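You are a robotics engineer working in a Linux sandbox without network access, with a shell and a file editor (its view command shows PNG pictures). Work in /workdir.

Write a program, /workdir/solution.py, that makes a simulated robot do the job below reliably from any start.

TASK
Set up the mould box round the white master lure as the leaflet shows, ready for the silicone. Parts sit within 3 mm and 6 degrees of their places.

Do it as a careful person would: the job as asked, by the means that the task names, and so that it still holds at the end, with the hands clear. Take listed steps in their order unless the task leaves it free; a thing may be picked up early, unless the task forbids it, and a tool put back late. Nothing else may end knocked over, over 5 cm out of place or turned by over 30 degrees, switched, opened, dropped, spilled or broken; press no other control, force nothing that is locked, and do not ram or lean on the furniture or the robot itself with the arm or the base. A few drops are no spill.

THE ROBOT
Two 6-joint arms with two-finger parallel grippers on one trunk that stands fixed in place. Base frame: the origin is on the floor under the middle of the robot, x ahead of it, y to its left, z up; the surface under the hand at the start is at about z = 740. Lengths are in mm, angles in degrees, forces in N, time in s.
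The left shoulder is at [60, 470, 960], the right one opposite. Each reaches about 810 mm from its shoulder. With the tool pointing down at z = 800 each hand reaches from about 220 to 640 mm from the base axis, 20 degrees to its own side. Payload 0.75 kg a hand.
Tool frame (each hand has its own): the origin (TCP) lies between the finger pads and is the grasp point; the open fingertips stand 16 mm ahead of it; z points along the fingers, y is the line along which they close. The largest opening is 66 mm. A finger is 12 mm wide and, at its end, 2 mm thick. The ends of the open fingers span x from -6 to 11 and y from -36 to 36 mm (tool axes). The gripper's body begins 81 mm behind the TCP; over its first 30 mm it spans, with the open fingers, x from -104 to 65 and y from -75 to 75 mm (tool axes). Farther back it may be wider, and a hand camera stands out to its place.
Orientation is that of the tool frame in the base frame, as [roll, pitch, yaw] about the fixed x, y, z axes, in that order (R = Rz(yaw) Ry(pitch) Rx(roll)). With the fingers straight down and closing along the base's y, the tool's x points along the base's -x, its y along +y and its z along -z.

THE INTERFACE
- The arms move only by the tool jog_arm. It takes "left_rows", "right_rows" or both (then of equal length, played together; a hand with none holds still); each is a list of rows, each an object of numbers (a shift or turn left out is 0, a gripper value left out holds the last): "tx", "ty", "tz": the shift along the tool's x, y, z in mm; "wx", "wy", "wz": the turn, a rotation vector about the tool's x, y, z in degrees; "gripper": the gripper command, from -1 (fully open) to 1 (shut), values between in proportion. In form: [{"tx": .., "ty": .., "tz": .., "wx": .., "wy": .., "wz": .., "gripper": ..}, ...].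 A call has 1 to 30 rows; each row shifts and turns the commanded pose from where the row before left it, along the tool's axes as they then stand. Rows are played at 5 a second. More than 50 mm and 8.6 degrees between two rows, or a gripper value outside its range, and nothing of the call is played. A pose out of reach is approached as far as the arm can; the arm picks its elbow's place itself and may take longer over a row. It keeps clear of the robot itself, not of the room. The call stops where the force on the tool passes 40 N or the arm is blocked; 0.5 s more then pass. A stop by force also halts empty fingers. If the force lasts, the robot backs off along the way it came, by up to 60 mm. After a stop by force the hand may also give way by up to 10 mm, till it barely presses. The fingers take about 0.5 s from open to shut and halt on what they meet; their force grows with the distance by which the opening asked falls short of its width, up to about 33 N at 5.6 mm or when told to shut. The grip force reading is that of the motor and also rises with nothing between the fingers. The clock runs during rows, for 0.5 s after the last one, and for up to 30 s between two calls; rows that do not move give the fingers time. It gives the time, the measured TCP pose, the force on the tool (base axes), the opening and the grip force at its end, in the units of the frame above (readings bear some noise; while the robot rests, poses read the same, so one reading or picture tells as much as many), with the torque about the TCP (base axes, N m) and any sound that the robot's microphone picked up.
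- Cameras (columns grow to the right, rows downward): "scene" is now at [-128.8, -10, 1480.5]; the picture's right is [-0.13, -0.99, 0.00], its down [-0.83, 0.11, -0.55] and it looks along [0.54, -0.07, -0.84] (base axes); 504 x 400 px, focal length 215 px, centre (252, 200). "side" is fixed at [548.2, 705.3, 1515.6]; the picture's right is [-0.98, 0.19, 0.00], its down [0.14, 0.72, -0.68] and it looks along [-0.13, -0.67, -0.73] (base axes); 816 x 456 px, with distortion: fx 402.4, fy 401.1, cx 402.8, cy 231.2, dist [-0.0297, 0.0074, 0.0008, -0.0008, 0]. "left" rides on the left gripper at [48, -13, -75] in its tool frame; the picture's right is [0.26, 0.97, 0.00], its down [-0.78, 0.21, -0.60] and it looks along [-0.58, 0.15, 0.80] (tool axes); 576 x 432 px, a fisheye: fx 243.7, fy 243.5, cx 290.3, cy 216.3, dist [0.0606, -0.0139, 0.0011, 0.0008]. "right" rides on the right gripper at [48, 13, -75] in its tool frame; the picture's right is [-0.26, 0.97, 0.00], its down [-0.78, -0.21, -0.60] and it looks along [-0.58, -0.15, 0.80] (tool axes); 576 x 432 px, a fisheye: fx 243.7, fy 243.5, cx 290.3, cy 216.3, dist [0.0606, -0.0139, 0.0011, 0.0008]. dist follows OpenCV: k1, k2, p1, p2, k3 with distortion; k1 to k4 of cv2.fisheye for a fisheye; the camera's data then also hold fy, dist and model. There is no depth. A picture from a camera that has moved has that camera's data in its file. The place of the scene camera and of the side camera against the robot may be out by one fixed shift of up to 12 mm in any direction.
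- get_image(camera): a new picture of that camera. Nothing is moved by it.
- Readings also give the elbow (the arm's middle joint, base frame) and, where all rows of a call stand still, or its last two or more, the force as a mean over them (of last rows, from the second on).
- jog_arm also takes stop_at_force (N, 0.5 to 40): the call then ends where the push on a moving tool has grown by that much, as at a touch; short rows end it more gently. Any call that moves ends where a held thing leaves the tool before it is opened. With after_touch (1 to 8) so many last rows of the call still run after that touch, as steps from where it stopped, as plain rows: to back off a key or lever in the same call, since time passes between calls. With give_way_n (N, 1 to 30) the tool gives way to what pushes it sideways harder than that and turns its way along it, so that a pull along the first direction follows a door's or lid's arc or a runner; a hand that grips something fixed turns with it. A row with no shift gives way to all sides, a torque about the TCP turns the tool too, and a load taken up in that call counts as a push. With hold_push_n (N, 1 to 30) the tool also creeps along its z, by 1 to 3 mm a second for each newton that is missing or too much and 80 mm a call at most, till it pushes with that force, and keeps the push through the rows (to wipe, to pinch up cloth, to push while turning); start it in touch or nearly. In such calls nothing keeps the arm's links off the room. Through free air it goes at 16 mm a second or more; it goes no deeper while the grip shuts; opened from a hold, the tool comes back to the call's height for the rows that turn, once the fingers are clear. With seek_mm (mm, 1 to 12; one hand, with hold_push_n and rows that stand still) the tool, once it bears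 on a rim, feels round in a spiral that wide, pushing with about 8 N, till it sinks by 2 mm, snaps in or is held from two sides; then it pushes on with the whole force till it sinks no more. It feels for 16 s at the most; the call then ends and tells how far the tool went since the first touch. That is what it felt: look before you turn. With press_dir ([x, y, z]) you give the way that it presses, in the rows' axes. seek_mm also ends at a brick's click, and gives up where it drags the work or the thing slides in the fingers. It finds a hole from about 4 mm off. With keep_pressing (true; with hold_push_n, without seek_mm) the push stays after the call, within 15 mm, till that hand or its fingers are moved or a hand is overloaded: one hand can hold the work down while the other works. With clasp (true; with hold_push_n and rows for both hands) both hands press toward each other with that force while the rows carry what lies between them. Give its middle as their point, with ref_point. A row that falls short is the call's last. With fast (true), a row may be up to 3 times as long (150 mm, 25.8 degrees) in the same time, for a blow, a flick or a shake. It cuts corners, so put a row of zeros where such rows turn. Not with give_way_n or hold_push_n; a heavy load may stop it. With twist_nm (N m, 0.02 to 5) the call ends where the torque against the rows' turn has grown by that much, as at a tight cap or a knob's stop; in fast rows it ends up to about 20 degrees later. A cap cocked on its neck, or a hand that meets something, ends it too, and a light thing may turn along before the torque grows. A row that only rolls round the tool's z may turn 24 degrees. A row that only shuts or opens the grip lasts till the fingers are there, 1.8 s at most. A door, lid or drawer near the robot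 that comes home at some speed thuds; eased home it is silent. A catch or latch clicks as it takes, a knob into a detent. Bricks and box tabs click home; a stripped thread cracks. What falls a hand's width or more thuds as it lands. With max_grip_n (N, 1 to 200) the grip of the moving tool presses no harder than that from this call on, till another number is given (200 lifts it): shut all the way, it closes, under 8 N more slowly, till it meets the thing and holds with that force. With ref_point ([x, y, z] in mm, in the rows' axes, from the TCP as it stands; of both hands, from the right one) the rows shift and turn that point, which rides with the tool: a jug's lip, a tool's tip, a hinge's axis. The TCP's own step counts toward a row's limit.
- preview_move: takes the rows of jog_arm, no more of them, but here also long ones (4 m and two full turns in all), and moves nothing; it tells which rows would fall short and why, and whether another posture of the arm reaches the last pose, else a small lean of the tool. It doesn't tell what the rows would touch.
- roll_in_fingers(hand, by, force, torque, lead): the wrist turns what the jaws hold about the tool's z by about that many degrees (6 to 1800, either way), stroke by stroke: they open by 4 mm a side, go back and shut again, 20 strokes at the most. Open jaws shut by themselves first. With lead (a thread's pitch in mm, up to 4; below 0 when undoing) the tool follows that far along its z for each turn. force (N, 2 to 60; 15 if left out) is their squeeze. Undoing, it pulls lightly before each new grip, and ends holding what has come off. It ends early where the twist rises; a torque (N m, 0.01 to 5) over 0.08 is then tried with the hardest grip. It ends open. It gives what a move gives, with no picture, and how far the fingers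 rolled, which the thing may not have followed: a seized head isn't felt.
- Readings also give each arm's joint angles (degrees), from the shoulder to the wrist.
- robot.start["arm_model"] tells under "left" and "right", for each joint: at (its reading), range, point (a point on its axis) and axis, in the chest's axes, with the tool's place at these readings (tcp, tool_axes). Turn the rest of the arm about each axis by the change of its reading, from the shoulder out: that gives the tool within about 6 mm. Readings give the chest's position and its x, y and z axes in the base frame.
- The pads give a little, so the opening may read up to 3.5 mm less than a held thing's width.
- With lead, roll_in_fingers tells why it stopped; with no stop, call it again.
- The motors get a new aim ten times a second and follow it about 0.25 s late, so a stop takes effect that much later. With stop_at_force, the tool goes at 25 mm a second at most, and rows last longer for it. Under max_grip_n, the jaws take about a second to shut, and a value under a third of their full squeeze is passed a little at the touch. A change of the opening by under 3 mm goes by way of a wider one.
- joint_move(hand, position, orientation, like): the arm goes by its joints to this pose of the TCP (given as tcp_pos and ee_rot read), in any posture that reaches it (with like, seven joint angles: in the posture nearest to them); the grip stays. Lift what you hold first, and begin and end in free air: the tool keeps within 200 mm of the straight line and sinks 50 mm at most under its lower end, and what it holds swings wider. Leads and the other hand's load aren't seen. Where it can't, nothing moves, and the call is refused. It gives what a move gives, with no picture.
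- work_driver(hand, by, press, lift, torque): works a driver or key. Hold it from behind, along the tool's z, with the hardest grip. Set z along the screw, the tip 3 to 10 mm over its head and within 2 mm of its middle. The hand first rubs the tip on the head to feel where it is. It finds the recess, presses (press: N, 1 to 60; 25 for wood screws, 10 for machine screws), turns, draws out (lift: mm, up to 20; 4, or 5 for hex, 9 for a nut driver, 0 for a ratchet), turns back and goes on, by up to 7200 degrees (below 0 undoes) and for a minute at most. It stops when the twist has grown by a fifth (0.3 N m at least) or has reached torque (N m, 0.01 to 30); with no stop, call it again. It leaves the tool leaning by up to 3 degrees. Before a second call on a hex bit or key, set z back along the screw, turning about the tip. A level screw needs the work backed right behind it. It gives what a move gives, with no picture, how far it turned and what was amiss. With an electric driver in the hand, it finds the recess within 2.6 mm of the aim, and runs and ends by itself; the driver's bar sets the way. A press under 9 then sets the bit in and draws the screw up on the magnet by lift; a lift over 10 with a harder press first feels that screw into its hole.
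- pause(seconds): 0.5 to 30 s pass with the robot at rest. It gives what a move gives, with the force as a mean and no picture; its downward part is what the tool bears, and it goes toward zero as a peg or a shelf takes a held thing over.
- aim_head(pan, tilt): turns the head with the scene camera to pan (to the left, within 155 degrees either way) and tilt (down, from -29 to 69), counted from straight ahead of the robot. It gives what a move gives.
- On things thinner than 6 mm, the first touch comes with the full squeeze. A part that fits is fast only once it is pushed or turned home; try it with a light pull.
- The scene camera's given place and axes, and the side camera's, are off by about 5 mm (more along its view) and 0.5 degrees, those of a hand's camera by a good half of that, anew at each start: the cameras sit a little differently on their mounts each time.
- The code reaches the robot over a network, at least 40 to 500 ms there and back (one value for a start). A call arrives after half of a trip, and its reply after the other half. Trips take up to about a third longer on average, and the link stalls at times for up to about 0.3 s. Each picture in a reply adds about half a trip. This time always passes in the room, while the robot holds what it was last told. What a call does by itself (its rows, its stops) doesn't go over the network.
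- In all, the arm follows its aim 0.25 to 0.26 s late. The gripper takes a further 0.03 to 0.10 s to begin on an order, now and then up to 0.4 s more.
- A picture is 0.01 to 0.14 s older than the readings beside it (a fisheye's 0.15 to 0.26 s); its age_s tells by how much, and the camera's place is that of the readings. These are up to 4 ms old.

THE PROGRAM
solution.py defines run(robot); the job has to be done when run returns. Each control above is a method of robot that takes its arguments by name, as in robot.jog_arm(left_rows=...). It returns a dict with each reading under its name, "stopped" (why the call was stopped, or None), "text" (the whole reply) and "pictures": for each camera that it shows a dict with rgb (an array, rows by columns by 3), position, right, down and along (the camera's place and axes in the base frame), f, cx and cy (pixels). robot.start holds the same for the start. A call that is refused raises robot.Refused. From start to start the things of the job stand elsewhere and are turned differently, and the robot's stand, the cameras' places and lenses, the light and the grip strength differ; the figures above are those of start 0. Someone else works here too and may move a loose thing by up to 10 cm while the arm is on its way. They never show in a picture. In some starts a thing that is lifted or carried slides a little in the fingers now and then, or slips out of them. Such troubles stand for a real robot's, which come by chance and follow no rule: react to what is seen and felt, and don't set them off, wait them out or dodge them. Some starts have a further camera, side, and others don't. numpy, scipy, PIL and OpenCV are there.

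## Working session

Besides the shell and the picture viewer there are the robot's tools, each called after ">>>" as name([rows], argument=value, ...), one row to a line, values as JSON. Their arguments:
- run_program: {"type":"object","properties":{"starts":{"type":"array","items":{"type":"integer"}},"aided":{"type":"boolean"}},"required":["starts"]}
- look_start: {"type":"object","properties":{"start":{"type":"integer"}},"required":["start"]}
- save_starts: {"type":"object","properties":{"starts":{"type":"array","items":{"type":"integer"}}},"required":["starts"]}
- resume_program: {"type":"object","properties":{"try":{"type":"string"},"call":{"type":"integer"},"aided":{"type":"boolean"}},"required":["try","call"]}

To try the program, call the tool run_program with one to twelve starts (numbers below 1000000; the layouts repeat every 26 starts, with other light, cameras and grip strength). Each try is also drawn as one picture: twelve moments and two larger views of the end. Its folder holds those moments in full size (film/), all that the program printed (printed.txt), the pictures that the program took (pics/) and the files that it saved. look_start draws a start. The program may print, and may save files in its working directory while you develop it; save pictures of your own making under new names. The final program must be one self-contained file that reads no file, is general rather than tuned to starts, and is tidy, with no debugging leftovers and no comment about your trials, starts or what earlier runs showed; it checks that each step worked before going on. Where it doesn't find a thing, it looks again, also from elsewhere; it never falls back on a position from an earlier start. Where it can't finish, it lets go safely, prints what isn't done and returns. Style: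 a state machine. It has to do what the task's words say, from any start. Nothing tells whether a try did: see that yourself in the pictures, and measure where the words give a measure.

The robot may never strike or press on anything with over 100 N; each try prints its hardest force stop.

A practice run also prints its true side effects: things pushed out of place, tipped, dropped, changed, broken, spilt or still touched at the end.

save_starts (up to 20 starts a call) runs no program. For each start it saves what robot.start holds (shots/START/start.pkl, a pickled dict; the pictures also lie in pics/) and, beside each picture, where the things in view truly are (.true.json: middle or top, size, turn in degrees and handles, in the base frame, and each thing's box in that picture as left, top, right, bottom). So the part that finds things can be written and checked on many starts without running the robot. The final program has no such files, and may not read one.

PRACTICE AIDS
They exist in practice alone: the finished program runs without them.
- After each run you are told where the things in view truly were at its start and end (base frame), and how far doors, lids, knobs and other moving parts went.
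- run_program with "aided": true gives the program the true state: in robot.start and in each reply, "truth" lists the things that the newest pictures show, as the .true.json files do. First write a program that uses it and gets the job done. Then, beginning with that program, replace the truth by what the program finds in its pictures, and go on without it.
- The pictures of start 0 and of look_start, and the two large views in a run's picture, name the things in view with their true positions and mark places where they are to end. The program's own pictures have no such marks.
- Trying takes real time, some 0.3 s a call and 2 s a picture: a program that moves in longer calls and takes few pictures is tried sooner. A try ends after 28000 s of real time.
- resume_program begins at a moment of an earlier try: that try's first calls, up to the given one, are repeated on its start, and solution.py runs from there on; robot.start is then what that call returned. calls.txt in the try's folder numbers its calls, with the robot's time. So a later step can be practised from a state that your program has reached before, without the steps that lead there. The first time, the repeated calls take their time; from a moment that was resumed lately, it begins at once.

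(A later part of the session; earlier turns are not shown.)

```bash
cd /workdir; cat parts/30_vision.py parts/40_scene.py
```

```text
# ---------------------------------------------------------------- pictures

class View:
    """A picture with its lens and the camera's pose in the base frame."""

    def __init__(self, picture):
        self.rgb = np.ascontiguousarray(picture['rgb'][..., :3])
        self.focal = np.array([picture['f'], picture.get('fy', picture['f'])])
        self.centre = np.array([picture['cx'], picture['cy']])
        self.fisheye = picture.get('model') == 'fisheye'
        self.dist = np.array(picture.get('dist', np.zeros(4)), float)[:4] * (1, 1, self.fisheye, self.fisheye)
        u, _, vt = np.linalg.svd(np.column_stack([picture['right'], picture['down'], picture['along']]))
        self.pose = pose(u @ vt, picture['position'])
        self.tone = np.log(cv2.GaussianBlur(self.rgb.astype(np.float32), (0, 0), .7) + 40)
        self.arm, self.joints, self.opening, self.mount = None, None, 0., np.eye(4)

    def _stretch(self, t):
        return 1 + np.polyval([*self.dist[::-1], 0], t * t)

    def image_of(self, points):
        """Pixels of points in the camera's own frame."""
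        r = np.hypot(points[..., 0], points[..., 1]) + 1e-9
        t = np.arctan2(r, points[..., 2])
        t = np.minimum(t, 1.5) if self.fisheye else np.tan(np.minimum(t, 1.2))
        return points[..., :2] * (t * self._stretch(t) / r)[..., None] * self.focal + self.centre

    def project(self, points):
        return self.image_of(apply(inv(self.pose), points))

    def rays(self, pixels):
        x = (np.asarray(pixels, float) - self.centre) / self.focal
        t = r = norm(x, axis=-1) + 1e-9
        for _ in range(6):
            t = r / self._stretch(t)
        t = t if self.fisheye else np.arctan(t)
        return np.concatenate([x * (np.sin(t) / r)[..., None], np.cos(t)[..., None]], -1) @ self.pose[:3, :3].T

    def on_plane(self, pixels, z):
        rays = self.rays(pixels)
        return self.eye + rays * ((z - self.eye[2]) / np.minimum(rays[..., 2], -1e-3))[..., None]

    @property
    def eye(self):
        return self.pose[:3, 3]

    @property
    def tool(self):
        return self.pose @ inv(self.mount)

    def colours(self, pixels):
        """Redness, yellowness and lightness at the pixels, as logarithms."""
        red, green, blue = np.moveaxis(np.log(np.exp(sample(self.tone, pixels)) - 30), -1, 0)
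        return np.stack([red - green, green - blue, blue], -1)

    def framed(self, pixels, margin=4):
        height, width = self.rgb.shape[:2]
        inside = ((pixels >= margin) & (pixels < (width - 1 - margin, height - 1 - margin))).all(-1)
        return inside & (norm(pixels - self.centre, axis=-1) < (1.15 * self.focal[0] - margin if self.fisheye else 1e4))

    def sees(self, points, blockers=(), grow=1.2):
        """Which points are in the picture and hidden neither by the fingers nor by the blockers."""
        seen = self.framed(self.project(points))
        for shape, T in [*(finger_poses(self.tool, self.opening) if self.arm else ()), *blockers]:
            if seen.any():
                local = inv(T)
                seen[seen] = ~shape.hides(apply(local, self.eye), apply(local, points[seen]), grow)
        return seen


def sample(image, pixels):
    pixels = pixels.astype(np.float32)
    return cv2.remap(image, pixels[..., 0], pixels[..., 1], cv2.INTER_LINEAR, borderMode=cv2.BORDER_REPLICATE)


class Edges:
    """The edges that a shape at pose T shows in a view, and how they shift with that pose."""

    def __init__(self, view, shape, T, blockers=(), most=500):
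        points, along, border = shape.outline(apply(inv(T), view.eye))
        keep = np.flatnonzero(view.sees(apply(T, points), blockers))
        keep = keep[np.linspace(0, len(keep) - 1, min(most, len(keep))).astype(int)]
        points, along, M = points[keep], along[keep], inv(view.pose) @ T
        self.view, self.points, self.border, self.count = view, points, border[keep], len(keep)
        self.pixels = view.image_of(apply(M, points))
        slopes = np.stack([view.image_of(apply(M, points + .01 * e)) - self.pixels for e in np.eye(3)], -1) / .01
        self.tangent = unit(np.einsum('nij,nj->ni', slopes, along))
        self.normal = self.tangent[:, ::-1] * (1, -1)
        moves = np.einsum('ni,nij->nj', self.normal, slopes)
        self.jacobian = np.hstack([moves, np.radians(np.cross(points, moves))])
        _, cell, crowd = np.unique((self.pixels // 2.5) @ (1, 1e4), return_inverse=True, return_counts=True)
        self.share = 1 / crowd[cell]

    def strength(self, reach):
        """How much the picture changes across each edge, at offsets of half a pixel up to the reach."""
        offsets = np.arange(-reach - 1, reach + 1.01, .5)
        at = self.pixels[:, None] + offsets[:, None] * self.normal[:, None]
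        tone = sum(sample(self.view.tone, at + k * self.tangent[:, None]) for k in (-1.3, 0, 1.3)) / 3
        slope = (tone[:, 4:] - tone[:, :-4]) / 2
        grey = slope.mean(2)
        return offsets[2:-2], np.sqrt(grey ** 2 + 4 * ((slope - grey[..., None]) ** 2).mean(2))

    def nearest(self, reach):
        """Offset and strength of the picture's edge nearest to each of the shape's."""
        offsets, E = self.strength(reach + 1)
        peak = (E[:, 1:-1] >= E[:, :-2]) & (E[:, 1:-1] > E[:, 2:])
        merit = peak * np.minimum(E[:, 1:-1], 2 * CLEAR_EDGE) * np.exp(-(offsets[1:-1] / reach) ** 2)
        k, i = merit.argmax(1) + 1, np.arange(self.count)
        a, b, c = E[i, k - 1], E[i, k], E[i, k + 1]
        return offsets[k] + .25 * (a - c) / np.minimum(a - 2 * b + c, -1e-6), b * (merit.max(1) > 0)


CLEAR_EDGE = .05


class Match:
    """A shape's pose as found in pictures, with how well it is pinned down and borne out."""

    def __init__(self, T, information=np.zeros((6, 6)), score=0., count=0):
        self.pose, self.information, self.score, self.count = T, information, score, count


def search(shape, T, views, spread, blockers=(), scales=(1, .5, .25), count=1500):
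    """Tries poses round T, spread as given (columns: one-sigma steps), for the one richest in edges."""
    for scale in scales:
        tries = RNG.normal(size=(count, spread.shape[1])) @ spread.T * scale * RNG.uniform(.3, 1.3, (count, 1))
        tries[0], merit, seen = 0, np.zeros(count), 0
        for view in views:
            edges = Edges(view, shape, T, blockers, 200)
            if edges.count:
                moved = tries @ edges.jacobian.T
                reach = int(min(45, np.percentile(np.abs(moved[:100]), 98) + 3))
                E = gaussian_filter1d(np.minimum(edges.strength(reach)[1] / (2 * CLEAR_EDGE), 1), max(1, reach / 6), 1)
                index = np.clip(np.round((moved + reach) * 2).astype(int), 0, E.shape[1] - 1)
                merit += E[np.arange(edges.count), index] @ edges.share
                seen += edges.share.sum()
        T = T @ step(tries[merit.argmax()])
    return Match(T, score=merit.max() / (seen + 10), count=seen)


def refine(shape, T, views, spread, blockers=(), reaches=(4, 3, 2, 2), anchor=None):
    """Draws the shape's edges onto the pictures' by robust least squares, within the spread."""
    held = np.zeros(spread.shape[1]) if anchor is None else np.linalg.lstsq(spread, gap(anchor, T), rcond=None)[0]
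    for reach in reaches:
        edges = [e for e in (Edges(view, shape, T, blockers) for view in views) if e.count]
        if sum(e.count for e in edges) < 8:
            return Match(T)
        offset, strength = np.hstack([e.nearest(reach) for e in edges])
        J, share = np.vstack([e.jacobian for e in edges]), np.hstack([e.share for e in edges])
        A, d = J @ spread, np.zeros(spread.shape[1])
        for _ in range(6):
            weight = share * np.minimum(strength / CLEAR_EDGE, 1) ** 2 / (1 + ((offset - A @ d) / (.3 * reach)) ** 2) ** 2
            d = np.linalg.solve(A.T @ (A * weight[:, None]) + np.eye(len(d)), A.T @ (weight * offset) - held)
        T, held = T @ step(spread @ d), held + d
    agrees = (np.abs(offset - A @ d) < .9) * np.minimum(strength / CLEAR_EDGE, 1)
    return Match(T, J.T @ (J * weight[:, None]), np.average(agrees, weights=share), len(agrees))


def locate(shape, T, views, spread, blockers=(), tries=1):
    matches = [refine(shape, search(shape, T, views, spread, blockers).pose, views, spread, blockers, anchor=T)
               for _ in range(tries)]
    return max(matches, key=lambda m: m.score)


def merit(match):
    return match.score * match.count / (match.count + 15)


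def best_match(shape, guesses, views, sigmas, blockers=(), finalists=3):
    """Fits a shape from each guess roughly, and the most promising of them exactly."""
    rough = [search(shape, T, views, upright_spread(T, sigmas), blockers, (1, .4), 400) for T in guesses]
    best = sorted(rough, key=lambda m: -m.score)[:finalists]
    return max((locate(shape, m.pose, views, upright_spread(m.pose, np.array(sigmas) * .5), blockers) for m in best), key=merit)


def slid_lengthwise(shape, match, views, blockers):
    """The match or a plainly better one some way along a long shape, whose side edges fit anywhere."""
    if not .4 < match.score < .8:
        return match
    rival = best_match(shape, [match.pose @ shift(x, 0, 0) for x in range(-36, 37, 8)], views, (4, 4, 1.5, .5, .5, .7), blockers, 2)
    return rival if merit(rival) > merit(match) + .12 else match


def spread_about(T, frame, sigmas):
    """Steps of the pose T that shift it along, and turn it about, the axes of another frame."""
    columns = [gap(T, frame @ step(np.eye(6)[i] * .01) @ inv(frame) @ T) * s / .01 for i, s in enumerate(sigmas) if s]
    return np.array(columns).T


def upright_spread(T, sigmas):
    return spread_about(T, shift(T[:3, 3]), sigmas)


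# ---------------------------------------------------------------- kinds of part and how they are gripped

RISE = 45.
Pinch = collections.namedtuple('Pinch', 'at facings width cost tilts', defaults=[55])


class Kind:
    """A kind of part.

    rims: the heights over its seat at which it passes an edge; pinches: where and how it may be gripped;
    skews, rolls: the angles by which the fingers may be askew to it, about the vertical and about its length;
    drop: the height from which it may be left to settle; pitch: the angle at which it is fed in, one corner first;
    blind: the cost of a grip that shows the camera no end of it; swing: the angle by which it readily turns between the fingers;
    margins: how much better a picture has to fit it slid, and turned, in the fingers for that to be believed.
    """

    def __init__(self, name, shape, rims, symmetries, pinches, skews=(), rolls=(), drop=0, pitch=0, blind=0, swing=1.5, margins=(.13, .2)):
        self.name, self.shape, self.rims, self.wall = name, shape, rims, 'wall' in name
        self.drop, self.pitch, self.swing, self.margins = drop, pitch, swing, margins
        self.skews, self.rolls = ([0] + [sign * a for a in angles for sign in (1, -1)] for angles in (skews, rolls))
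        self.rise = max(RISE, rims[0] + 14)
        self.symmetries = np.array([pose(R) for R in symmetries])
        self.faces = np.r_[np.eye(3), -np.eye(3)] if len(shape.skin) else shape.solids[0].planes[:, :3]
        cloud = np.vstack([shape.corners, shape.creases[::2, :3], shape.skin[::20, :3]])
        chosen = [0]
        while len(chosen) < 60:
            chosen.append(norm(cloud[:, None] - cloud[chosen], axis=2).min(1).argmax())
        self.cloud = cloud[chosen]
        choices = [(pinch, facing, tilt) for pinch in pinches for facing in pinch.facings
                   for tilt in range(-pinch.tilts, pinch.tilts + 1, 5)]
        self.grips = np.array([pose(facing @ ry(tilt) @ DOWN, pinch.at) @ shift(-TIP) for pinch, facing, tilt in choices])
        self.widths = np.array([pinch.width for pinch, _, _ in choices])
        sights = np.array([apply(inv(grip), self.cloud) for grip in self.grips]) - CAMERA_AT
        aside = np.degrees(np.arctan2(sights[..., 0], sights[..., 2])).max(1)
        self.grip_costs = np.array([pinch.cost for pinch, _, _ in choices]) + blind * ramp(aside, 4, 14)

    def grips_like(self, grip):
        return np.array([norm(gap(grip @ shift(TIP), other @ shift(TIP)) * (1, 1, 1, .4, .4, .4)) < 6 for other in self.grips])

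    def levelled(self, R):
        """The attitude nearest to R in which the part rests on level ground."""
        return turn_onto(min(self.faces @ R.T, key=lambda face: face[2]), -Z) @ R


def turns(count):
    return [rz(360 * i / count) for i in range(count)]


def wall_pinches(along_top, lying):
    """Grips on a wall's top edge, and across its face for when it lies flat."""
    return ([Pinch((x, 0, z), turns(1), 4.6, abs(x) / 60 + (z - 10) / 10) for x in along_top for z in (10, 15)]
            + [Pinch((x, y, 0), [rx(90) @ R for R in turns(2)], 50, 6 - y, tilts) for x in lying for y, tilts in ((1.5, 10), (0, 35))])


ACROSS, ALONG, SKEWS = turns(2), turns(4)[1::2], (15, 30, 45)
BELLY_UP = [R @ ry(2) @ rx(180) @ ry(-2) for R in ACROSS]
KINDS = {kind.name: kind for kind in (
    Kind('bed', BED, [RECESS_DEPTH], turns(1), [Pinch((x, 0, -1), ACROSS, 58, abs(x) / 15) for x in (0, 15, -15, 35, -35)],
         rolls=(5, 10), drop=3),
    Kind('lure', LURE, [7], turns(1),
         [Pinch((x, y, z), facings, width, abs(x + 18) / 12) for z, facings in ((-4, ACROSS), (4, BELLY_UP))
          for x, y, width in ((-12, 0, 36), (-25, 0, 37), (4, -.5, 34), (-50, -1.5, 30))], skews=SKEWS, drop=6, blind=1),
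    Kind('wedge', WEDGE, [POCKET_DEPTH], turns(1), [Pinch((2, 0, 0), ACROSS, 17, 0), Pinch((0, 0, 0), ALONG, 28, 0)],
         skews=SKEWS[:2], margins=(.24, .26)),
    Kind('peg', PEG, [HOLE_DEPTH], turns(24), [Pinch((x, 0, z), turns(1), 8.3, abs(x) / 4 + (z - 2) / 2, 75) for x, z in ((0, 2), (1.5, 2), (-1.5, 2), (0, 5))]
         + [Pinch((0, 0, -2), [rx(180)], 8.3, 1)]),
    Kind('post', POST, [SOCKET_DEPTH + BED_RISE, SOCKET_DEPTH], turns(4) + [R @ rx(180) for R in turns(4)],
         [Pinch((0, 0, z), turns(1), 19.7, cost, 90) for z, cost in ((13, 0), (19, .3), (3, .8))] + [Pinch((0, 0, 0), [rx(90)], 62, 6, 90)],
         skews=SKEWS, rolls=SKEWS, swing=5),
    Kind('long wall', LONG_WALL, [62 - SOCKET_DEPTH, BED_RISE], turns(2), wall_pinches((-75, -60, -45, -20, 0, 20, 45), (0, 35, -35)),
         skews=SKEWS[:1], rolls=(4, 8), pitch=3.8, blind=3, margins=(.13, .05)),
    Kind('short wall', SHORT_WALL, [62 - SOCKET_DEPTH, BED_RISE], turns(2), wall_pinches((0, 8, -8, 16, -16), (0, 14, -14)),
         skews=SKEWS[:1], pitch=12))}


class Part:
    """A part with its pose, the fixture that it moves with, the place that it has been put in, and whether it has tumbled."""

    def __init__(self, kind, T, on=None, tumbled=False):
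        self.kind, self.pose, self.on, self.place, self.tumbled = KINDS[kind], T, on, None, tumbled or T[2, 2] < .5


class Place:
    """Where a part belongs, in the frame of the plate or of the bed."""

    def __init__(self, kind, on, at, yaws=(0,)):
        self.kind, self.on, self.poses, self.part = KINDS[kind], on, [pose(rz(yaw), at) for yaw in yaws], None

    def outward(self, base):
        return unit(base[:3, :2] @ self.poses[0][:2, 3])


def places_in_order():
    """The leaflet's steps after the plate, each a list of places."""
    return [[Place('bed', 'plate', (0, 0, PLATE_TOP - RECESS_DEPTH + 8), (0, 180))],
            [Place('lure', 'bed', (-9.5, 2, BED_TOP + LURE_RISE))],
            [Place('wedge', 'bed', (83.9, 0, BED_TOP - POCKET_DEPTH + 9.5))],
            [Place('peg', 'bed', (x, y, BED_TOP - HOLE_DEPTH + 10.5)) for x, y in HOLES],
            [Place('post', 'plate', (x, y, PLATE_TOP - SOCKET_DEPTH + 31)) for x, y in SOCKETS],
            [Place('long wall', 'plate', (0, y, PLATE_TOP + 25)) for y in (32, -32)],
            [Place('short wall', 'plate', (x, 0, PLATE_TOP + 25), (90,)) for x in (103, -103)]]


# ---------------------------------------------------------------- the table and what is in the way on it

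def finger_cloud():
    points = np.vstack([polyhedron(solid.points, 5 if i == 0 else 12)[:, :3] for i, solid in enumerate(FINGERS[1].solids)])
    return np.vstack([FINGERS[1].solids[0].points, points[np.unique((points / 5).round(), axis=0, return_index=True)[1]]])


FINGER_CLOUD = finger_cloud()
HAND_BALLS = np.array([(x, y, -96, 16) for x in (-16, 16) for y in np.linspace(-62, 62, 7)]
                      + [(x, y, z, 18) for x, z in ((-88, -108), (-74, -122)) for y in (-8, 8)]
                      + [(-45, 0, -122, 24), (0, 0, -130, 42), (0, 0, -170, 42), (0, 0, -205, 46)], float)
FINGER_BALLS = np.array([(4, 1, 12, 6), (3.5, 2.5, 3, 8), (2.5, 5, -9, 10.5), (1, 9, -24, 15), (0, 14, -42, 21), (0, 18, -64, 25)])
GUARD_BALLS = np.array([(0, 0, -40, 72), (-90, 0, -125, 38), (0, 0, -200, 46)], float)
LEAFLET_HALF, LEAFLET_LENGTH, LEAFLET_LEAN = 208., 290., 25.
LEAFLET = Shape([Solid([(x, y, z) for y in (-LEAFLET_HALF, LEAFLET_HALF)
                        for x, _, z in (0 * X, 220 * X, ry(LEAFLET_LEAN) @ Z * LEAFLET_LENGTH)])],
                [apply_to_creases(pose(ry(LEAFLET_LEAN - 90)), rim(rectangle(LEAFLET_LENGTH / 2, LEAFLET_HALF, (LEAFLET_LENGTH / 2, 0)), 0, Z, 6))])
TABLE_WIDTH, TABLE_CORNER = 1200., 180.
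TABLE_OUTLINE = np.array([(0, 0), (560, 0), (560, TABLE_WIDTH), *circle(TABLE_CORNER, (TABLE_CORNER, TABLE_WIDTH - TABLE_CORNER), 24)[6:13]])
ROOM = Shape([Solid([(x * (1 + (x == 560)), y, z) for x, y in TABLE_OUTLINE for z in (-60, 0)]), block((-600, 1200), (-100, 0), (-60, 900))],
             [edge[None] for edge in rim(TABLE_OUTLINE, 0, Z, 8) if edge[0] < 559])
ROBOT = Shape([block((-600, 135), (-700, 700), (0, 865))])


def from_robot(tools):
    """How far the hand stays outside the zone that the robot keeps free round its own stand."""
    x, _, z = np.moveaxis(tools[..., :3, :3] @ GUARD_BALLS[:, :3].T + tools[..., :3, 3:], -2, 0)
    return (np.hypot(np.maximum(x - 160, 0), np.maximum(z - 850, 0)) - GUARD_BALLS[:, 3]).min(-1)


def hand_balls(opening):
    """Middles and radii of balls that take in either hand, in its tool frame."""
    half = np.vstack([FINGER_BALLS + (0, opening / 2, 0, 0), (50, 13, -88, 18)])
    return np.vstack([HAND_BALLS, half, half * (1, -1, 1, 1)])


class Scene:
    """What is known to stand where."""

    def __init__(self):
        self.fixtures = {'robot': (ROBOT, np.eye(4))}
        self.parts, self.dropped, self.failed_grips = [], set(), collections.defaultdict(list)
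        self.steps = places_in_order()

    @property
    def places(self):
        return sum(self.steps, [])

    def next_places(self):
        """The empty places of the first step that is not done."""
        return next(filter(None, ([place for place in places if not place.part] for places in self.steps)), [])

    def parts_of(self, kind):
        return [part for part in self.parts if part.kind is kind]

    def pose_of(self, fixture):
        return self.fixtures[fixture][1]

    def move(self, fixture, T):
        """Takes a fixture to a new pose, with the parts on it."""
        shape, old = self.fixtures[fixture]
        self.fixtures[fixture] = shape, T
        for part in self.parts:
            if part.on == fixture:
                part.pose = T @ inv(old) @ part.pose

    def base_of(self, place):
        return self.pose_of('plate') if place.on == 'plate' else self.parts_of(KINDS['bed'])[0].pose

    def seats(self, place):
        return [self.base_of(place) @ T for T in place.poses]

    def assembly(self):
        """The plate and the upper edges of what is seated in it, as one shape, and the parts that went into that."""
        parts = [part for part in self.parts if part.place and part.place.on == 'plate']
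        solids, creases = list(PLATE.solids), [PLATE.creases]
        for part in parts:
            T = inv(self.pose_of('plate')) @ part.pose
            edges = apply_to_creases(T, part.kind.shape.creases)
            solids += [Solid(apply(T, solid.points)) for solid in part.kind.shape.solids]
            creases.append(edges[edges[:, 2] > edges[:, 2].max() - 1])
        return Shape(solids, creases), parts

    def things(self, but=()):
        """Shape and pose of everything, leaving out the named fixtures and the given parts."""
        return ([thing for name, thing in self.fixtures.items() if name not in but]
                + [(part.kind.shape, part.pose) for part in self.parts if part not in but])


class Obstacles:
    """Convex solids in the base frame, for quick distances."""

    def __init__(self, things):
        solids = [(solid, T, shape.berth) for shape, T in things for solid in shape.solids]
        self.planes = [solid.planes @ inv(T) - (0, 0, 0, berth) for solid, T, berth in solids]
        corners = [np.vstack([apply(T, solid.points) + side * berth for side in (1, -1)]) for solid, T, berth in solids]
        self.low, self.high = np.array([c.min(0) for c in corners]), np.array([c.max(0) for c in corners])

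    def distance(self, points, within=25.):
        """Each point's distance from the nearest solid, up to a limit."""
        found = np.full(len(points), within)
        for i in np.flatnonzero(((points.min(0) - within < self.high) & (points.max(0) + within > self.low)).all(1)):
            outside = np.maximum(self.low[i] - points, points - self.high[i]).max(1)
            near = outside < found
            if near.any():
                d = (points[near] @ self.planes[i][:, :3].T + self.planes[i][:, 3]).max(1)
                found[near] = np.minimum(found[near], np.maximum(d, outside[near]))
        return found

    def floor(self, points):
        """The height of the highest surface at each point's x and y."""
        found = np.zeros(len(points))
        for planes, low, high in zip(self.planes, self.low, self.high):
            inside = np.flatnonzero(((points[:, :2] > low[:2]) & (points[:, :2] < high[:2])).all(1))
            if len(inside):
                up = planes[:, 2] > -1e-3
                z = -(points[inside, :2] @ planes[:, :2].T + planes[:, 3]) / np.where(up, np.maximum(planes[:, 2], 1e-3), planes[:, 2])
                top = z[:, up].min(1)
                found[inside] = np.maximum(found[inside], top * (top > z[:, ~up].max(1)))
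        return found

    def from_fingers(self, tools, opening):
        points = np.vstack([(FINGER_CLOUD + (0, opening / 2, 0)) * (1, side, 1) for side in (1, -1)])
        return self.distance(np.vstack([apply(T, points) for T in tools])).min()

    def from_body(self, hand, tools):
        balls = np.vstack([HAND_BALLS, (50, 13 * HANDS[hand], -88, 18)])
        return (self.distance(np.vstack([apply(T, balls[:, :3]) for T in tools]), 70) - np.tile(balls[:, 3], len(tools))).min()
```

```bash
cd /workdir; ls; ls -d */ | head; ls runs 2>/dev/null | tail -20
```

```text
__pycache__
build.sh
exp
parts
pics
runs
shots
solution.py
src
start0
tmp
__pycache__/
exp/
parts/
pics/
runs/
shots/
src/
start0/
tmp/
021_start56
021_start60
021_start74
021_start76
022_start36
022_start38
022_start40
022_start43
022_start46
022_start79
022_start82
022_start86
023_start107
023_start110
023_start116
023_start117
023_start118
023_start120
023_start121
023_start124
```

```bash
cd /workdir; cat parts/57_finder.py
```

```text
# ---------------------------------------------------------------- finding things

def table_tint(views):
    """The colour that a camera gives to the grey table."""
    points = np.array(list(itertools.product(range(300, 700, 12), range(-600, 460, 12), [TABLE])))
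    tints = []
    for view in views:
        seen = view.colours(view.project(points[view.sees(points, grow=4)])[None])[0]
        seen = seen[seen[:, 2] > np.percentile(seen[:, 2], 90) - .35]
        tints.append(np.median(seen[seen[:, 1] < np.percentile(seen[:, 1], 30) + .06], 0))
    return np.median(tints, 0)


def blurred(image, millimetres):
    return cv2.GaussianBlur(image, (0, 0), millimetres / Overhead.PITCH)


def paleness(red, yellow, light):
    around = cv2.morphologyEx(blurred(light, 2), cv2.MORPH_OPEN, np.ones((35, 35), np.uint8))
    return ramp(light - around, .06, .25) * ramp(-yellow, -.16, -.08)


def glint(red, yellow, light):
    detail = np.abs(light - blurred(light, 3))
    return ramp(blurred(detail * ramp(-yellow, -.3, -.15), 3), .01, .09)


STAINS = {
    'plate': lambda red, yellow, light: ramp(-red - yellow, .02, .14) * ramp(-light, 0, .3) * ramp(red - yellow, -.2, -.1),
    'wood': lambda red, yellow, light: ramp(yellow, .08, .17) * ramp(red, .04, .1),
    'bed': lambda red, yellow, light: ramp(yellow - red, .22, .36) * ramp(-red, .1, .2),
    'wedge': lambda red, yellow, light: ramp(red - .8 * yellow, .28, .5),
    'peg': lambda red, yellow, light: ramp(yellow - 1.5 * red, .1, .28) * ramp(yellow, .3, .55) * ramp(red, -.05, .05),
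    'wall': lambda red, yellow, light: ramp(red, .3, .42) * ramp(yellow - .6 * red, -.05, .08) * ramp(red - .55 * yellow, 0, .1),
    'print': lambda red, yellow, light: ramp(np.abs(light - blurred(light, 18)), .04, .16),
    'lure': paleness, 'post': glint}


class Overhead:
    """Views laid flat on a level plane, leaving out where they show the given things."""

    PITCH = 1.5

    def __init__(self, views, low, high, z, things=()):
        xs, ys = (np.arange(a, b, self.PITCH) for a, b in zip(low, high))
        self.points = np.stack(np.meshgrid(xs, ys, [z], indexing='ij'), -1)[:, :, 0]
        self.layers, coarse = [], self.points[1::3, 1::3]
        for view in views:
            sight = coarse - view.eye
            ground = view.eye + sight * (view.eye[2] - TABLE - 1) / (view.eye[2] - z)
            seen = view.sees(ground.reshape(-1, 3), things, 3).reshape(coarse.shape[:2])
            weight = seen * (view.eye[2] - z) / norm(sight, axis=-1) ** 3 * 1e5
            if weight.max() > .3:
                pixels = cv2.resize(view.project(coarse), None, fx=3, fy=3)[:len(xs), :len(ys)]
                weight = cv2.resize(weight, None, fx=3, fy=3)[:len(xs), :len(ys)]
                self.layers.append(((view.colours(pixels) - view.arm.tint).astype(np.float32), weight.astype(np.float32) ** 2))
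        self.points = self.points[:3 * coarse.shape[0], :3 * coarse.shape[1]]

    def stain(self, name):
        """How much each spot looks like the named stuff, the nearer views counting more."""
        total, weights = np.zeros((2, *self.points.shape[:2]), np.float32)
        for colours, weight in self.layers:
            total += weight * STAINS[name](*np.moveaxis(colours, -1, 0))
            weights += weight
        return total / (weights + .02)

    def peaks(self, name, outline, yaws, count, least, allowed=1):
        """The places and turns at which an outline best takes in the stain."""
        stain, size = self.stain(name), int(norm(outline, axis=1).max() / self.PITCH) + 10
        merit, best_yaw = np.zeros((2, *stain.shape), np.float32)
        for yaw in yaws:
            inside = np.zeros((2 * size + 1, 2 * size + 1), np.float32)
            cv2.fillPoly(inside, [np.round(outline @ rz(yaw)[1::-1, :2].T / self.PITCH + size).astype(np.int32)], 1)
            around = cv2.dilate(inside, np.ones((15, 15), np.uint8)) - inside
            fit = cv2.filter2D(stain, -1, inside / inside.sum() - .5 * around / around.sum(), borderType=cv2.BORDER_CONSTANT) * allowed
            best_yaw[fit > merit], merit = yaw, np.maximum(fit, merit)
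        found = []
        while len(found) < count and merit.max() > least:
            at = np.unravel_index(merit.argmax(), merit.shape)
            found.append(Match(pose(rz(best_yaw[at]), self.points[at]), score=merit[at]))
            near = np.abs(apply(inv(found[-1].pose), self.points)[..., :2]) < 1.3 * np.abs(outline).max(0) + 5
            merit[near.all(-1)] = 0
        return found


WORKSPACE = np.array([(225., -720), (870, 560)])


def rough_landmarks(views):
    """First guesses at the plate and the two boards."""
    overhead = Overhead(views, (270, -650), (720, 500), BOARD + 5)
    plates = overhead.peaks('plate', rectangle(135, 60), range(0, 180, 5), 1, .05)
    boards = overhead.peaks('wood', rectangle(145, 120), range(-40, 41, 4), 2, .3)
    if len(plates) + len(boards) < 3:
        raise Setback('the plate and the two boards were not all seen')
    walls = overhead.stain('wall')
    boards.sort(key=lambda board: walls[norm(overhead.points - board.pose[:3, 3], axis=-1) < 120].mean())
    return {name: pose(peak.pose[:3, :3], (*peak.pose[:2, 3], z)) for name, peak, z in zip(
        LANDMARKS, plates + boards, (TABLE + PLATE_TOP, BOARD, BOARD))}


def nearest_views(views, point, count, blockers=()):
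    seeing = [view for view in views if view.sees((point + np.r_[np.eye(3), -np.eye(3)] * 6), blockers).mean() > .6]
    return sorted(seeing, key=lambda view: norm(view.eye - point))[:count]


def find_surroundings(scene, views):
    """Adds the table with the wall at its right end, and the leaflet that stands behind the plate."""
    blockers = scene.things(['room', 'leaflet'])
    corners = [shift(x, y, TABLE) for x in range(220, 400, 50) for y in range(-770, -580, 50)]
    scene.fixtures['room'] = ROOM, best_match(ROOM, corners, views, (20, 20, 0, 0, 0, .7), blockers).pose
    behind = scene.pose_of('plate')[:2, 3] + np.array([(80, -450), (450, 450)])
    for peak in Overhead(views, *behind, BOARD, blockers).peaks('print', rectangle(50, LEAFLET_HALF), range(-24, 25, 4), 1, .02):
        feet = [shift(0, 0, TABLE - BOARD) @ peak.pose @ shift(x, y, 0) for x in (-90, -70, -50) for y in (-25, 25)]
        facing = sorted(views, key=lambda view: -Edges(view, LEAFLET, feet[2]).count)[:6]
        scene.fixtures['leaflet'] = LEAFLET, best_match(LEAFLET, feet, facing, (10, 20, 0, 0, 0, 4), blockers, 4).pose


def find_plate(scene, views):
    """Looks for the plate all over the table."""
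    for peak in Overhead(views, *WORKSPACE, BOARD + 10).peaks('plate', rectangle(135, 60), range(0, 180, 5), 1, .03):
        guesses = [pose(peak.pose[:3, :3] @ R, (*peak.pose[:2, 3], TABLE + PLATE_TOP)) for R in turns(2)]
        T = min(guesses, key=lambda T: angle(T[:3, 0], scene.pose_of('plate')[:3, 0]))
        scene.move('plate', best_match(PLATE, [T] * 4, views, (8, 8, 0, 0, 0, 3)).pose)


def follow_board(scene, name, view):
    """Brings a board and the parts on it up to date from a view; tells whether it was plainly seen."""
    shape, T = scene.fixtures[name]
    match = locate(shape, T, [view], upright_spread(T, (4, 4, .5, .2, .2, 1.5)), scene.things([name]), 3)
    plain = match.score > .5 and match.count > 60
    if plain:
        scene.move(name, T @ step(gap(T, match.pose) * FLAT))
    return plain


Look = collections.namedtuple('Look', 'stain height outline yaws attitudes fallen', defaults=[()])
HALF_TURN = range(0, 180, 6)
LOOKS = {'bed': [Look('bed', 18, rectangle(100, 29), HALF_TURN, turns(2))],
         'lure': [Look('lure', 12, circle(1) * (72, 17), HALF_TURN, turns(2), BELLY_UP)],
         'wedge': [Look('wedge', 12, circle(11), [0], turns(12),
                        [R @ KINDS['wedge'].levelled(rx(s * 90)) for R in turns(10) for s in (1, -1)])],
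         'peg': [Look('peg', 13, circle(5), [0], turns(1) + [R @ ry(90) for R in turns(10)])],
         'post': [Look('post', 58, circle(12), [0], turns(16)[:4]), Look('post', 17, rectangle(31, 11), HALF_TURN, [ry(90)])],
         'long wall': [Look('wall', 40, rectangle(97, 8), HALF_TURN, turns(1)), Look('wall', 8, rectangle(97, 25), HALF_TURN, [rx(90)])],
         'short wall': [Look('wall', 40, rectangle(26, 8), HALF_TURN, turns(1)), Look('wall', 8, rectangle(26, 25), HALF_TURN, [rx(90)])]}
LABEL = Shape([block((-141, -112), (-46, 46), (-9, 1))])


def rest_on(ground, kind, T):
    """The pose let down onto the ground and, where there is a step under it or beside it, also propped on that."""
    points = kind.cloud @ T[:3, :3].T
    xy = np.vstack([points[:, :2] + margin * unit(points[:, :2]) for margin in (-2, 8)])
    floors = np.maximum(ground.floor(xy + T[:2, 3]), TABLE)
    ways = [(np.eye(3), np.median(floors[:len(points)]))]
    if np.ptp(floors) > 1:
        uphill = unit((floors - floors.mean()) @ xy)
        slope = min(1.3 * np.ptp(floors) / np.ptp(points[:, :2] @ uphill), .55)
        ways.append((turn_onto(Z, np.r_[-slope * uphill, 1]), floors.min()))
    return [pose(R @ T[:3, :3], (*T[:2, 3], z - (points @ R[2]).min())) for R, z in ways]


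def fit_resting(scene, kind, guesses, views, doubt):
    """The best fit of a part that rests near one of the guessed poses."""
    blockers = scene.things()
    ground = Obstacles(blockers)
    rested = [way for T in guesses for way in rest_on(ground, kind, T)]
    views = nearest_views(views, rested[0][:3, 3] + 3 * Z, 4, blockers)
    if not views:
        return Match(guesses[0])
    turn, lean = min(12, 80 * doubt / kind.shape.radius), .5 if len(rested) == len(guesses) else 4
    T = best_match(kind.shape, rested, views, (doubt, doubt, min(lean, 2.5), lean, lean, turn), blockers).pose
    flat, *leaning = rest_on(ground, kind, pose(kind.levelled(T[:3, :3]), T[:3, 3]))
    lean = 2 if kind.name == 'lure' else .3
    match = locate(kind.shape, flat, views, upright_spread(flat, (2, 2, .6, lean, lean, 3)), blockers)
    tilted = [locate(kind.shape, T, views, upright_spread(T, (2, 2, 2, 5, 5, 3)), blockers) for T in [T, *leaning] * len(leaning)]
    return max([match] + [other for other in tilted if merit(other) > merit(match) + .05], key=merit)


def refit(scene, part, views, doubt):
    """A closer fit of a part that is already known; a lying post may also prove to lean on a corner."""
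    kind, blockers = part.kind, scene.things([part])
    ground = Obstacles(blockers)
    level = rest_on(ground, kind, pose(kind.levelled(part.pose[:3, :3]), part.pose[:3, 3]))[0]
    off = gap(part.pose, level)
    T = level if not part.on and norm(off[:3]) < 3.5 and norm(off[3:]) < 2 else part.pose
    lean = 2.5 if norm(off[3:]) > 2 or kind.name == 'lure' else .5
    sigmas = (doubt, doubt, .8, lean, lean, min(8, 60 * doubt / kind.shape.radius))
    near = locate(kind.shape, T, views, upright_spread(T, sigmas), blockers, 3)
    around = [shift(x, y, 0) @ near.pose for radius in (1.5, 3) for x, y in circle(radius * doubt, count=int(4 * radius))]
    rivals = [best_match(kind.shape, around, views, sigmas, blockers, 4)]
    if kind.name == 'post' and abs(T[2, 2]) < .5 and near.score < .7:
        rolled = [rest_on(ground, kind, level @ pose(rz(roll), along * Z))[0] for roll in (22, 45, 68) for along in (-5, 0, 5)]
        rivals += [locate(kind.shape, R, views, spread_about(R, R, (2, 2, 2.5, 2, 2, 5)), blockers, 3) for R in rolled]
    return max([near] + [rival for rival in rivals if merit(rival) > merit(near) + .05], key=merit)


def candidates(scene, kind, look, views, count, on_plate):
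    """Where the pictures have a part's colour and outline, on the table or else on the plate."""
    if on_plate:
        corners = apply(scene.pose_of('plate'), PLATE.corners)[:, :2]
        known = [(part.kind.shape, part.pose) for part in scene.parts if LOOKS[part.kind.name][0].stain == look.stain]
        overhead = Overhead(views, corners.min(0) - 60, corners.max(0) + 60, TABLE + 2 * PLATE_TOP + 6 + look.height, known)
        return overhead.peaks(look.stain, look.outline, look.yaws, count, .08)
    known = scene.things(['room', *LANDMARKS] + [part for part in scene.parts if part.kind.wall and look.stain == 'post'])
    if look.stain in ('lure', 'post'):
        known += [scene.fixtures['plate']] + [(LABEL, scene.pose_of(name)) for name in ('parts board', 'walls board')]
    overhead = Overhead(views, *WORKSPACE, TABLE + look.height, known)
    floors = Obstacles([scene.fixtures['room']]).floor(overhead.points.reshape(-1, 3))
    on_table = (floors.round() == TABLE).reshape(overhead.points.shape[:2]).astype(np.uint8)
    return overhead.peaks(look.stain, look.outline, look.yaws, count, .08, cv2.erode(on_table, np.ones((9, 9), np.uint8)))


def find_parts(scene, kind, views, count, on_plate=(False,)):
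    """Matches for up to so many parts of a kind that the scene does not hold yet, the best first."""
    matches = []
    for look, where in itertools.product(LOOKS[kind.name], on_plate):
        for peak in candidates(scene, kind, look, views, count + 2, where):
            for attitudes, trust in ((look.attitudes, 1), (look.fallen, 1 if kind in scene.dropped else .8)):
                if attitudes:
                    matches.append(fit_resting(scene, kind, [peak.pose @ pose(R) for R in attitudes], views, 4))
                    matches[-1].score *= trust * min(1, .5 + 1.5 * peak.score)
    found, known = [], [(kind.shape, part.pose) for part in scene.parts if part.kind is kind]
    for match in sorted(matches, key=lambda m: -m.score):
        taken = known + [(kind.shape, other.pose) for other in found]
        if match.score > .42 and not (taken and Obstacles(taken).distance(apply(match.pose, kind.cloud * .6)).min() < 0):
            found.append(match)
    return found[:count]


def relocate(scene, part, views, doubt):
    """A closer fit of a known part; where that is poor, the part is sought afresh round its place, in any attitude."""
    match = refit(scene, part, views, doubt)
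    if match.score < .7:
        rest = copy.copy(scene)
        rest.parts = [other for other in scene.parts if other is not part]
        for other in find_parts(rest, part.kind, views, 2, (False, True)):
            if norm(other.pose[:3, 3] - part.pose[:3, 3]) < 60 and merit(other) > merit(match) + .08:
                if part.kind.name == 'peg' and other.pose[:3, 2] @ part.pose[:3, 2] < 0:
                    other.pose = other.pose @ pose(rx(180))
                part.tumbled = part.tumbled or other.pose[2, 2] < .5
                return other
    return match


def brass_agrees(T, view, bed, blockers):
    """Whether a view shows brass at the head of a peg that stands at T, and none on the green bed round it."""
    def colours(points):
        return (view.colours(view.project(points)[None])[0] - view.arm.tint).T

    grid = np.array([(x, y, 0) for x, y in itertools.product(range(-20, 21), repeat=2) if np.hypot(x, y) < 20])
    head, ground = apply(T, grid[::5] / 6.5 + 10 * Z), apply(T, grid - 1.6 * Z)
    on_bed = (np.abs(apply(inv(bed), ground)[:, :2]) < (90, 27)).all(1)
    red, yellow, _ = colours(ground)
    beside = ramp(red, -.15, -.05) * ramp(yellow, .25, .45) * on_bed * view.sees(ground, [*blockers, (PEG, T)], 1.5)
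    green = ramp(-colours(head)[0], .02, .12) * view.sees(head, blockers, .5)
    return green.mean() < .4 and beside.sum() < 18


def chamfer_evidence(T, view):
    """From a view down on a peg: above zero if its end face is the small one within the chamfer, below zero if it is the plain one."""
    radii, middles = np.arange(.5, 4.1, .1), np.array(list(itertools.product(np.arange(-1.6, 1.7, .2), repeat=2)))
    rings = middles[:, None, None] + radii[:, None, None] * circle(1, count=32)
    pixels = view.project(apply(T, np.insert(rings, 2, 10.6, -1)))
    tone = sample(view.tone, pixels.reshape(len(middles), -1, 2)).reshape(*rings.shape[:3], 3)
    outward = np.abs(tone[:, 4:] - tone[:, :-4]).mean(-1) / .4
    around = np.abs(np.roll(tone, 1, 2) - np.roll(tone, -1, 2)).mean(-1)[:, 2:-2] / (np.pi / 8)
    roundest = (outward * radii[2:-2, None] - around).sum((1, 2)).argmax()
    inner, outer = np.interp((2.2, 3.3), radii[2:-2], np.median(outward[roundest], 1))
    return inner - .3 * outer
```

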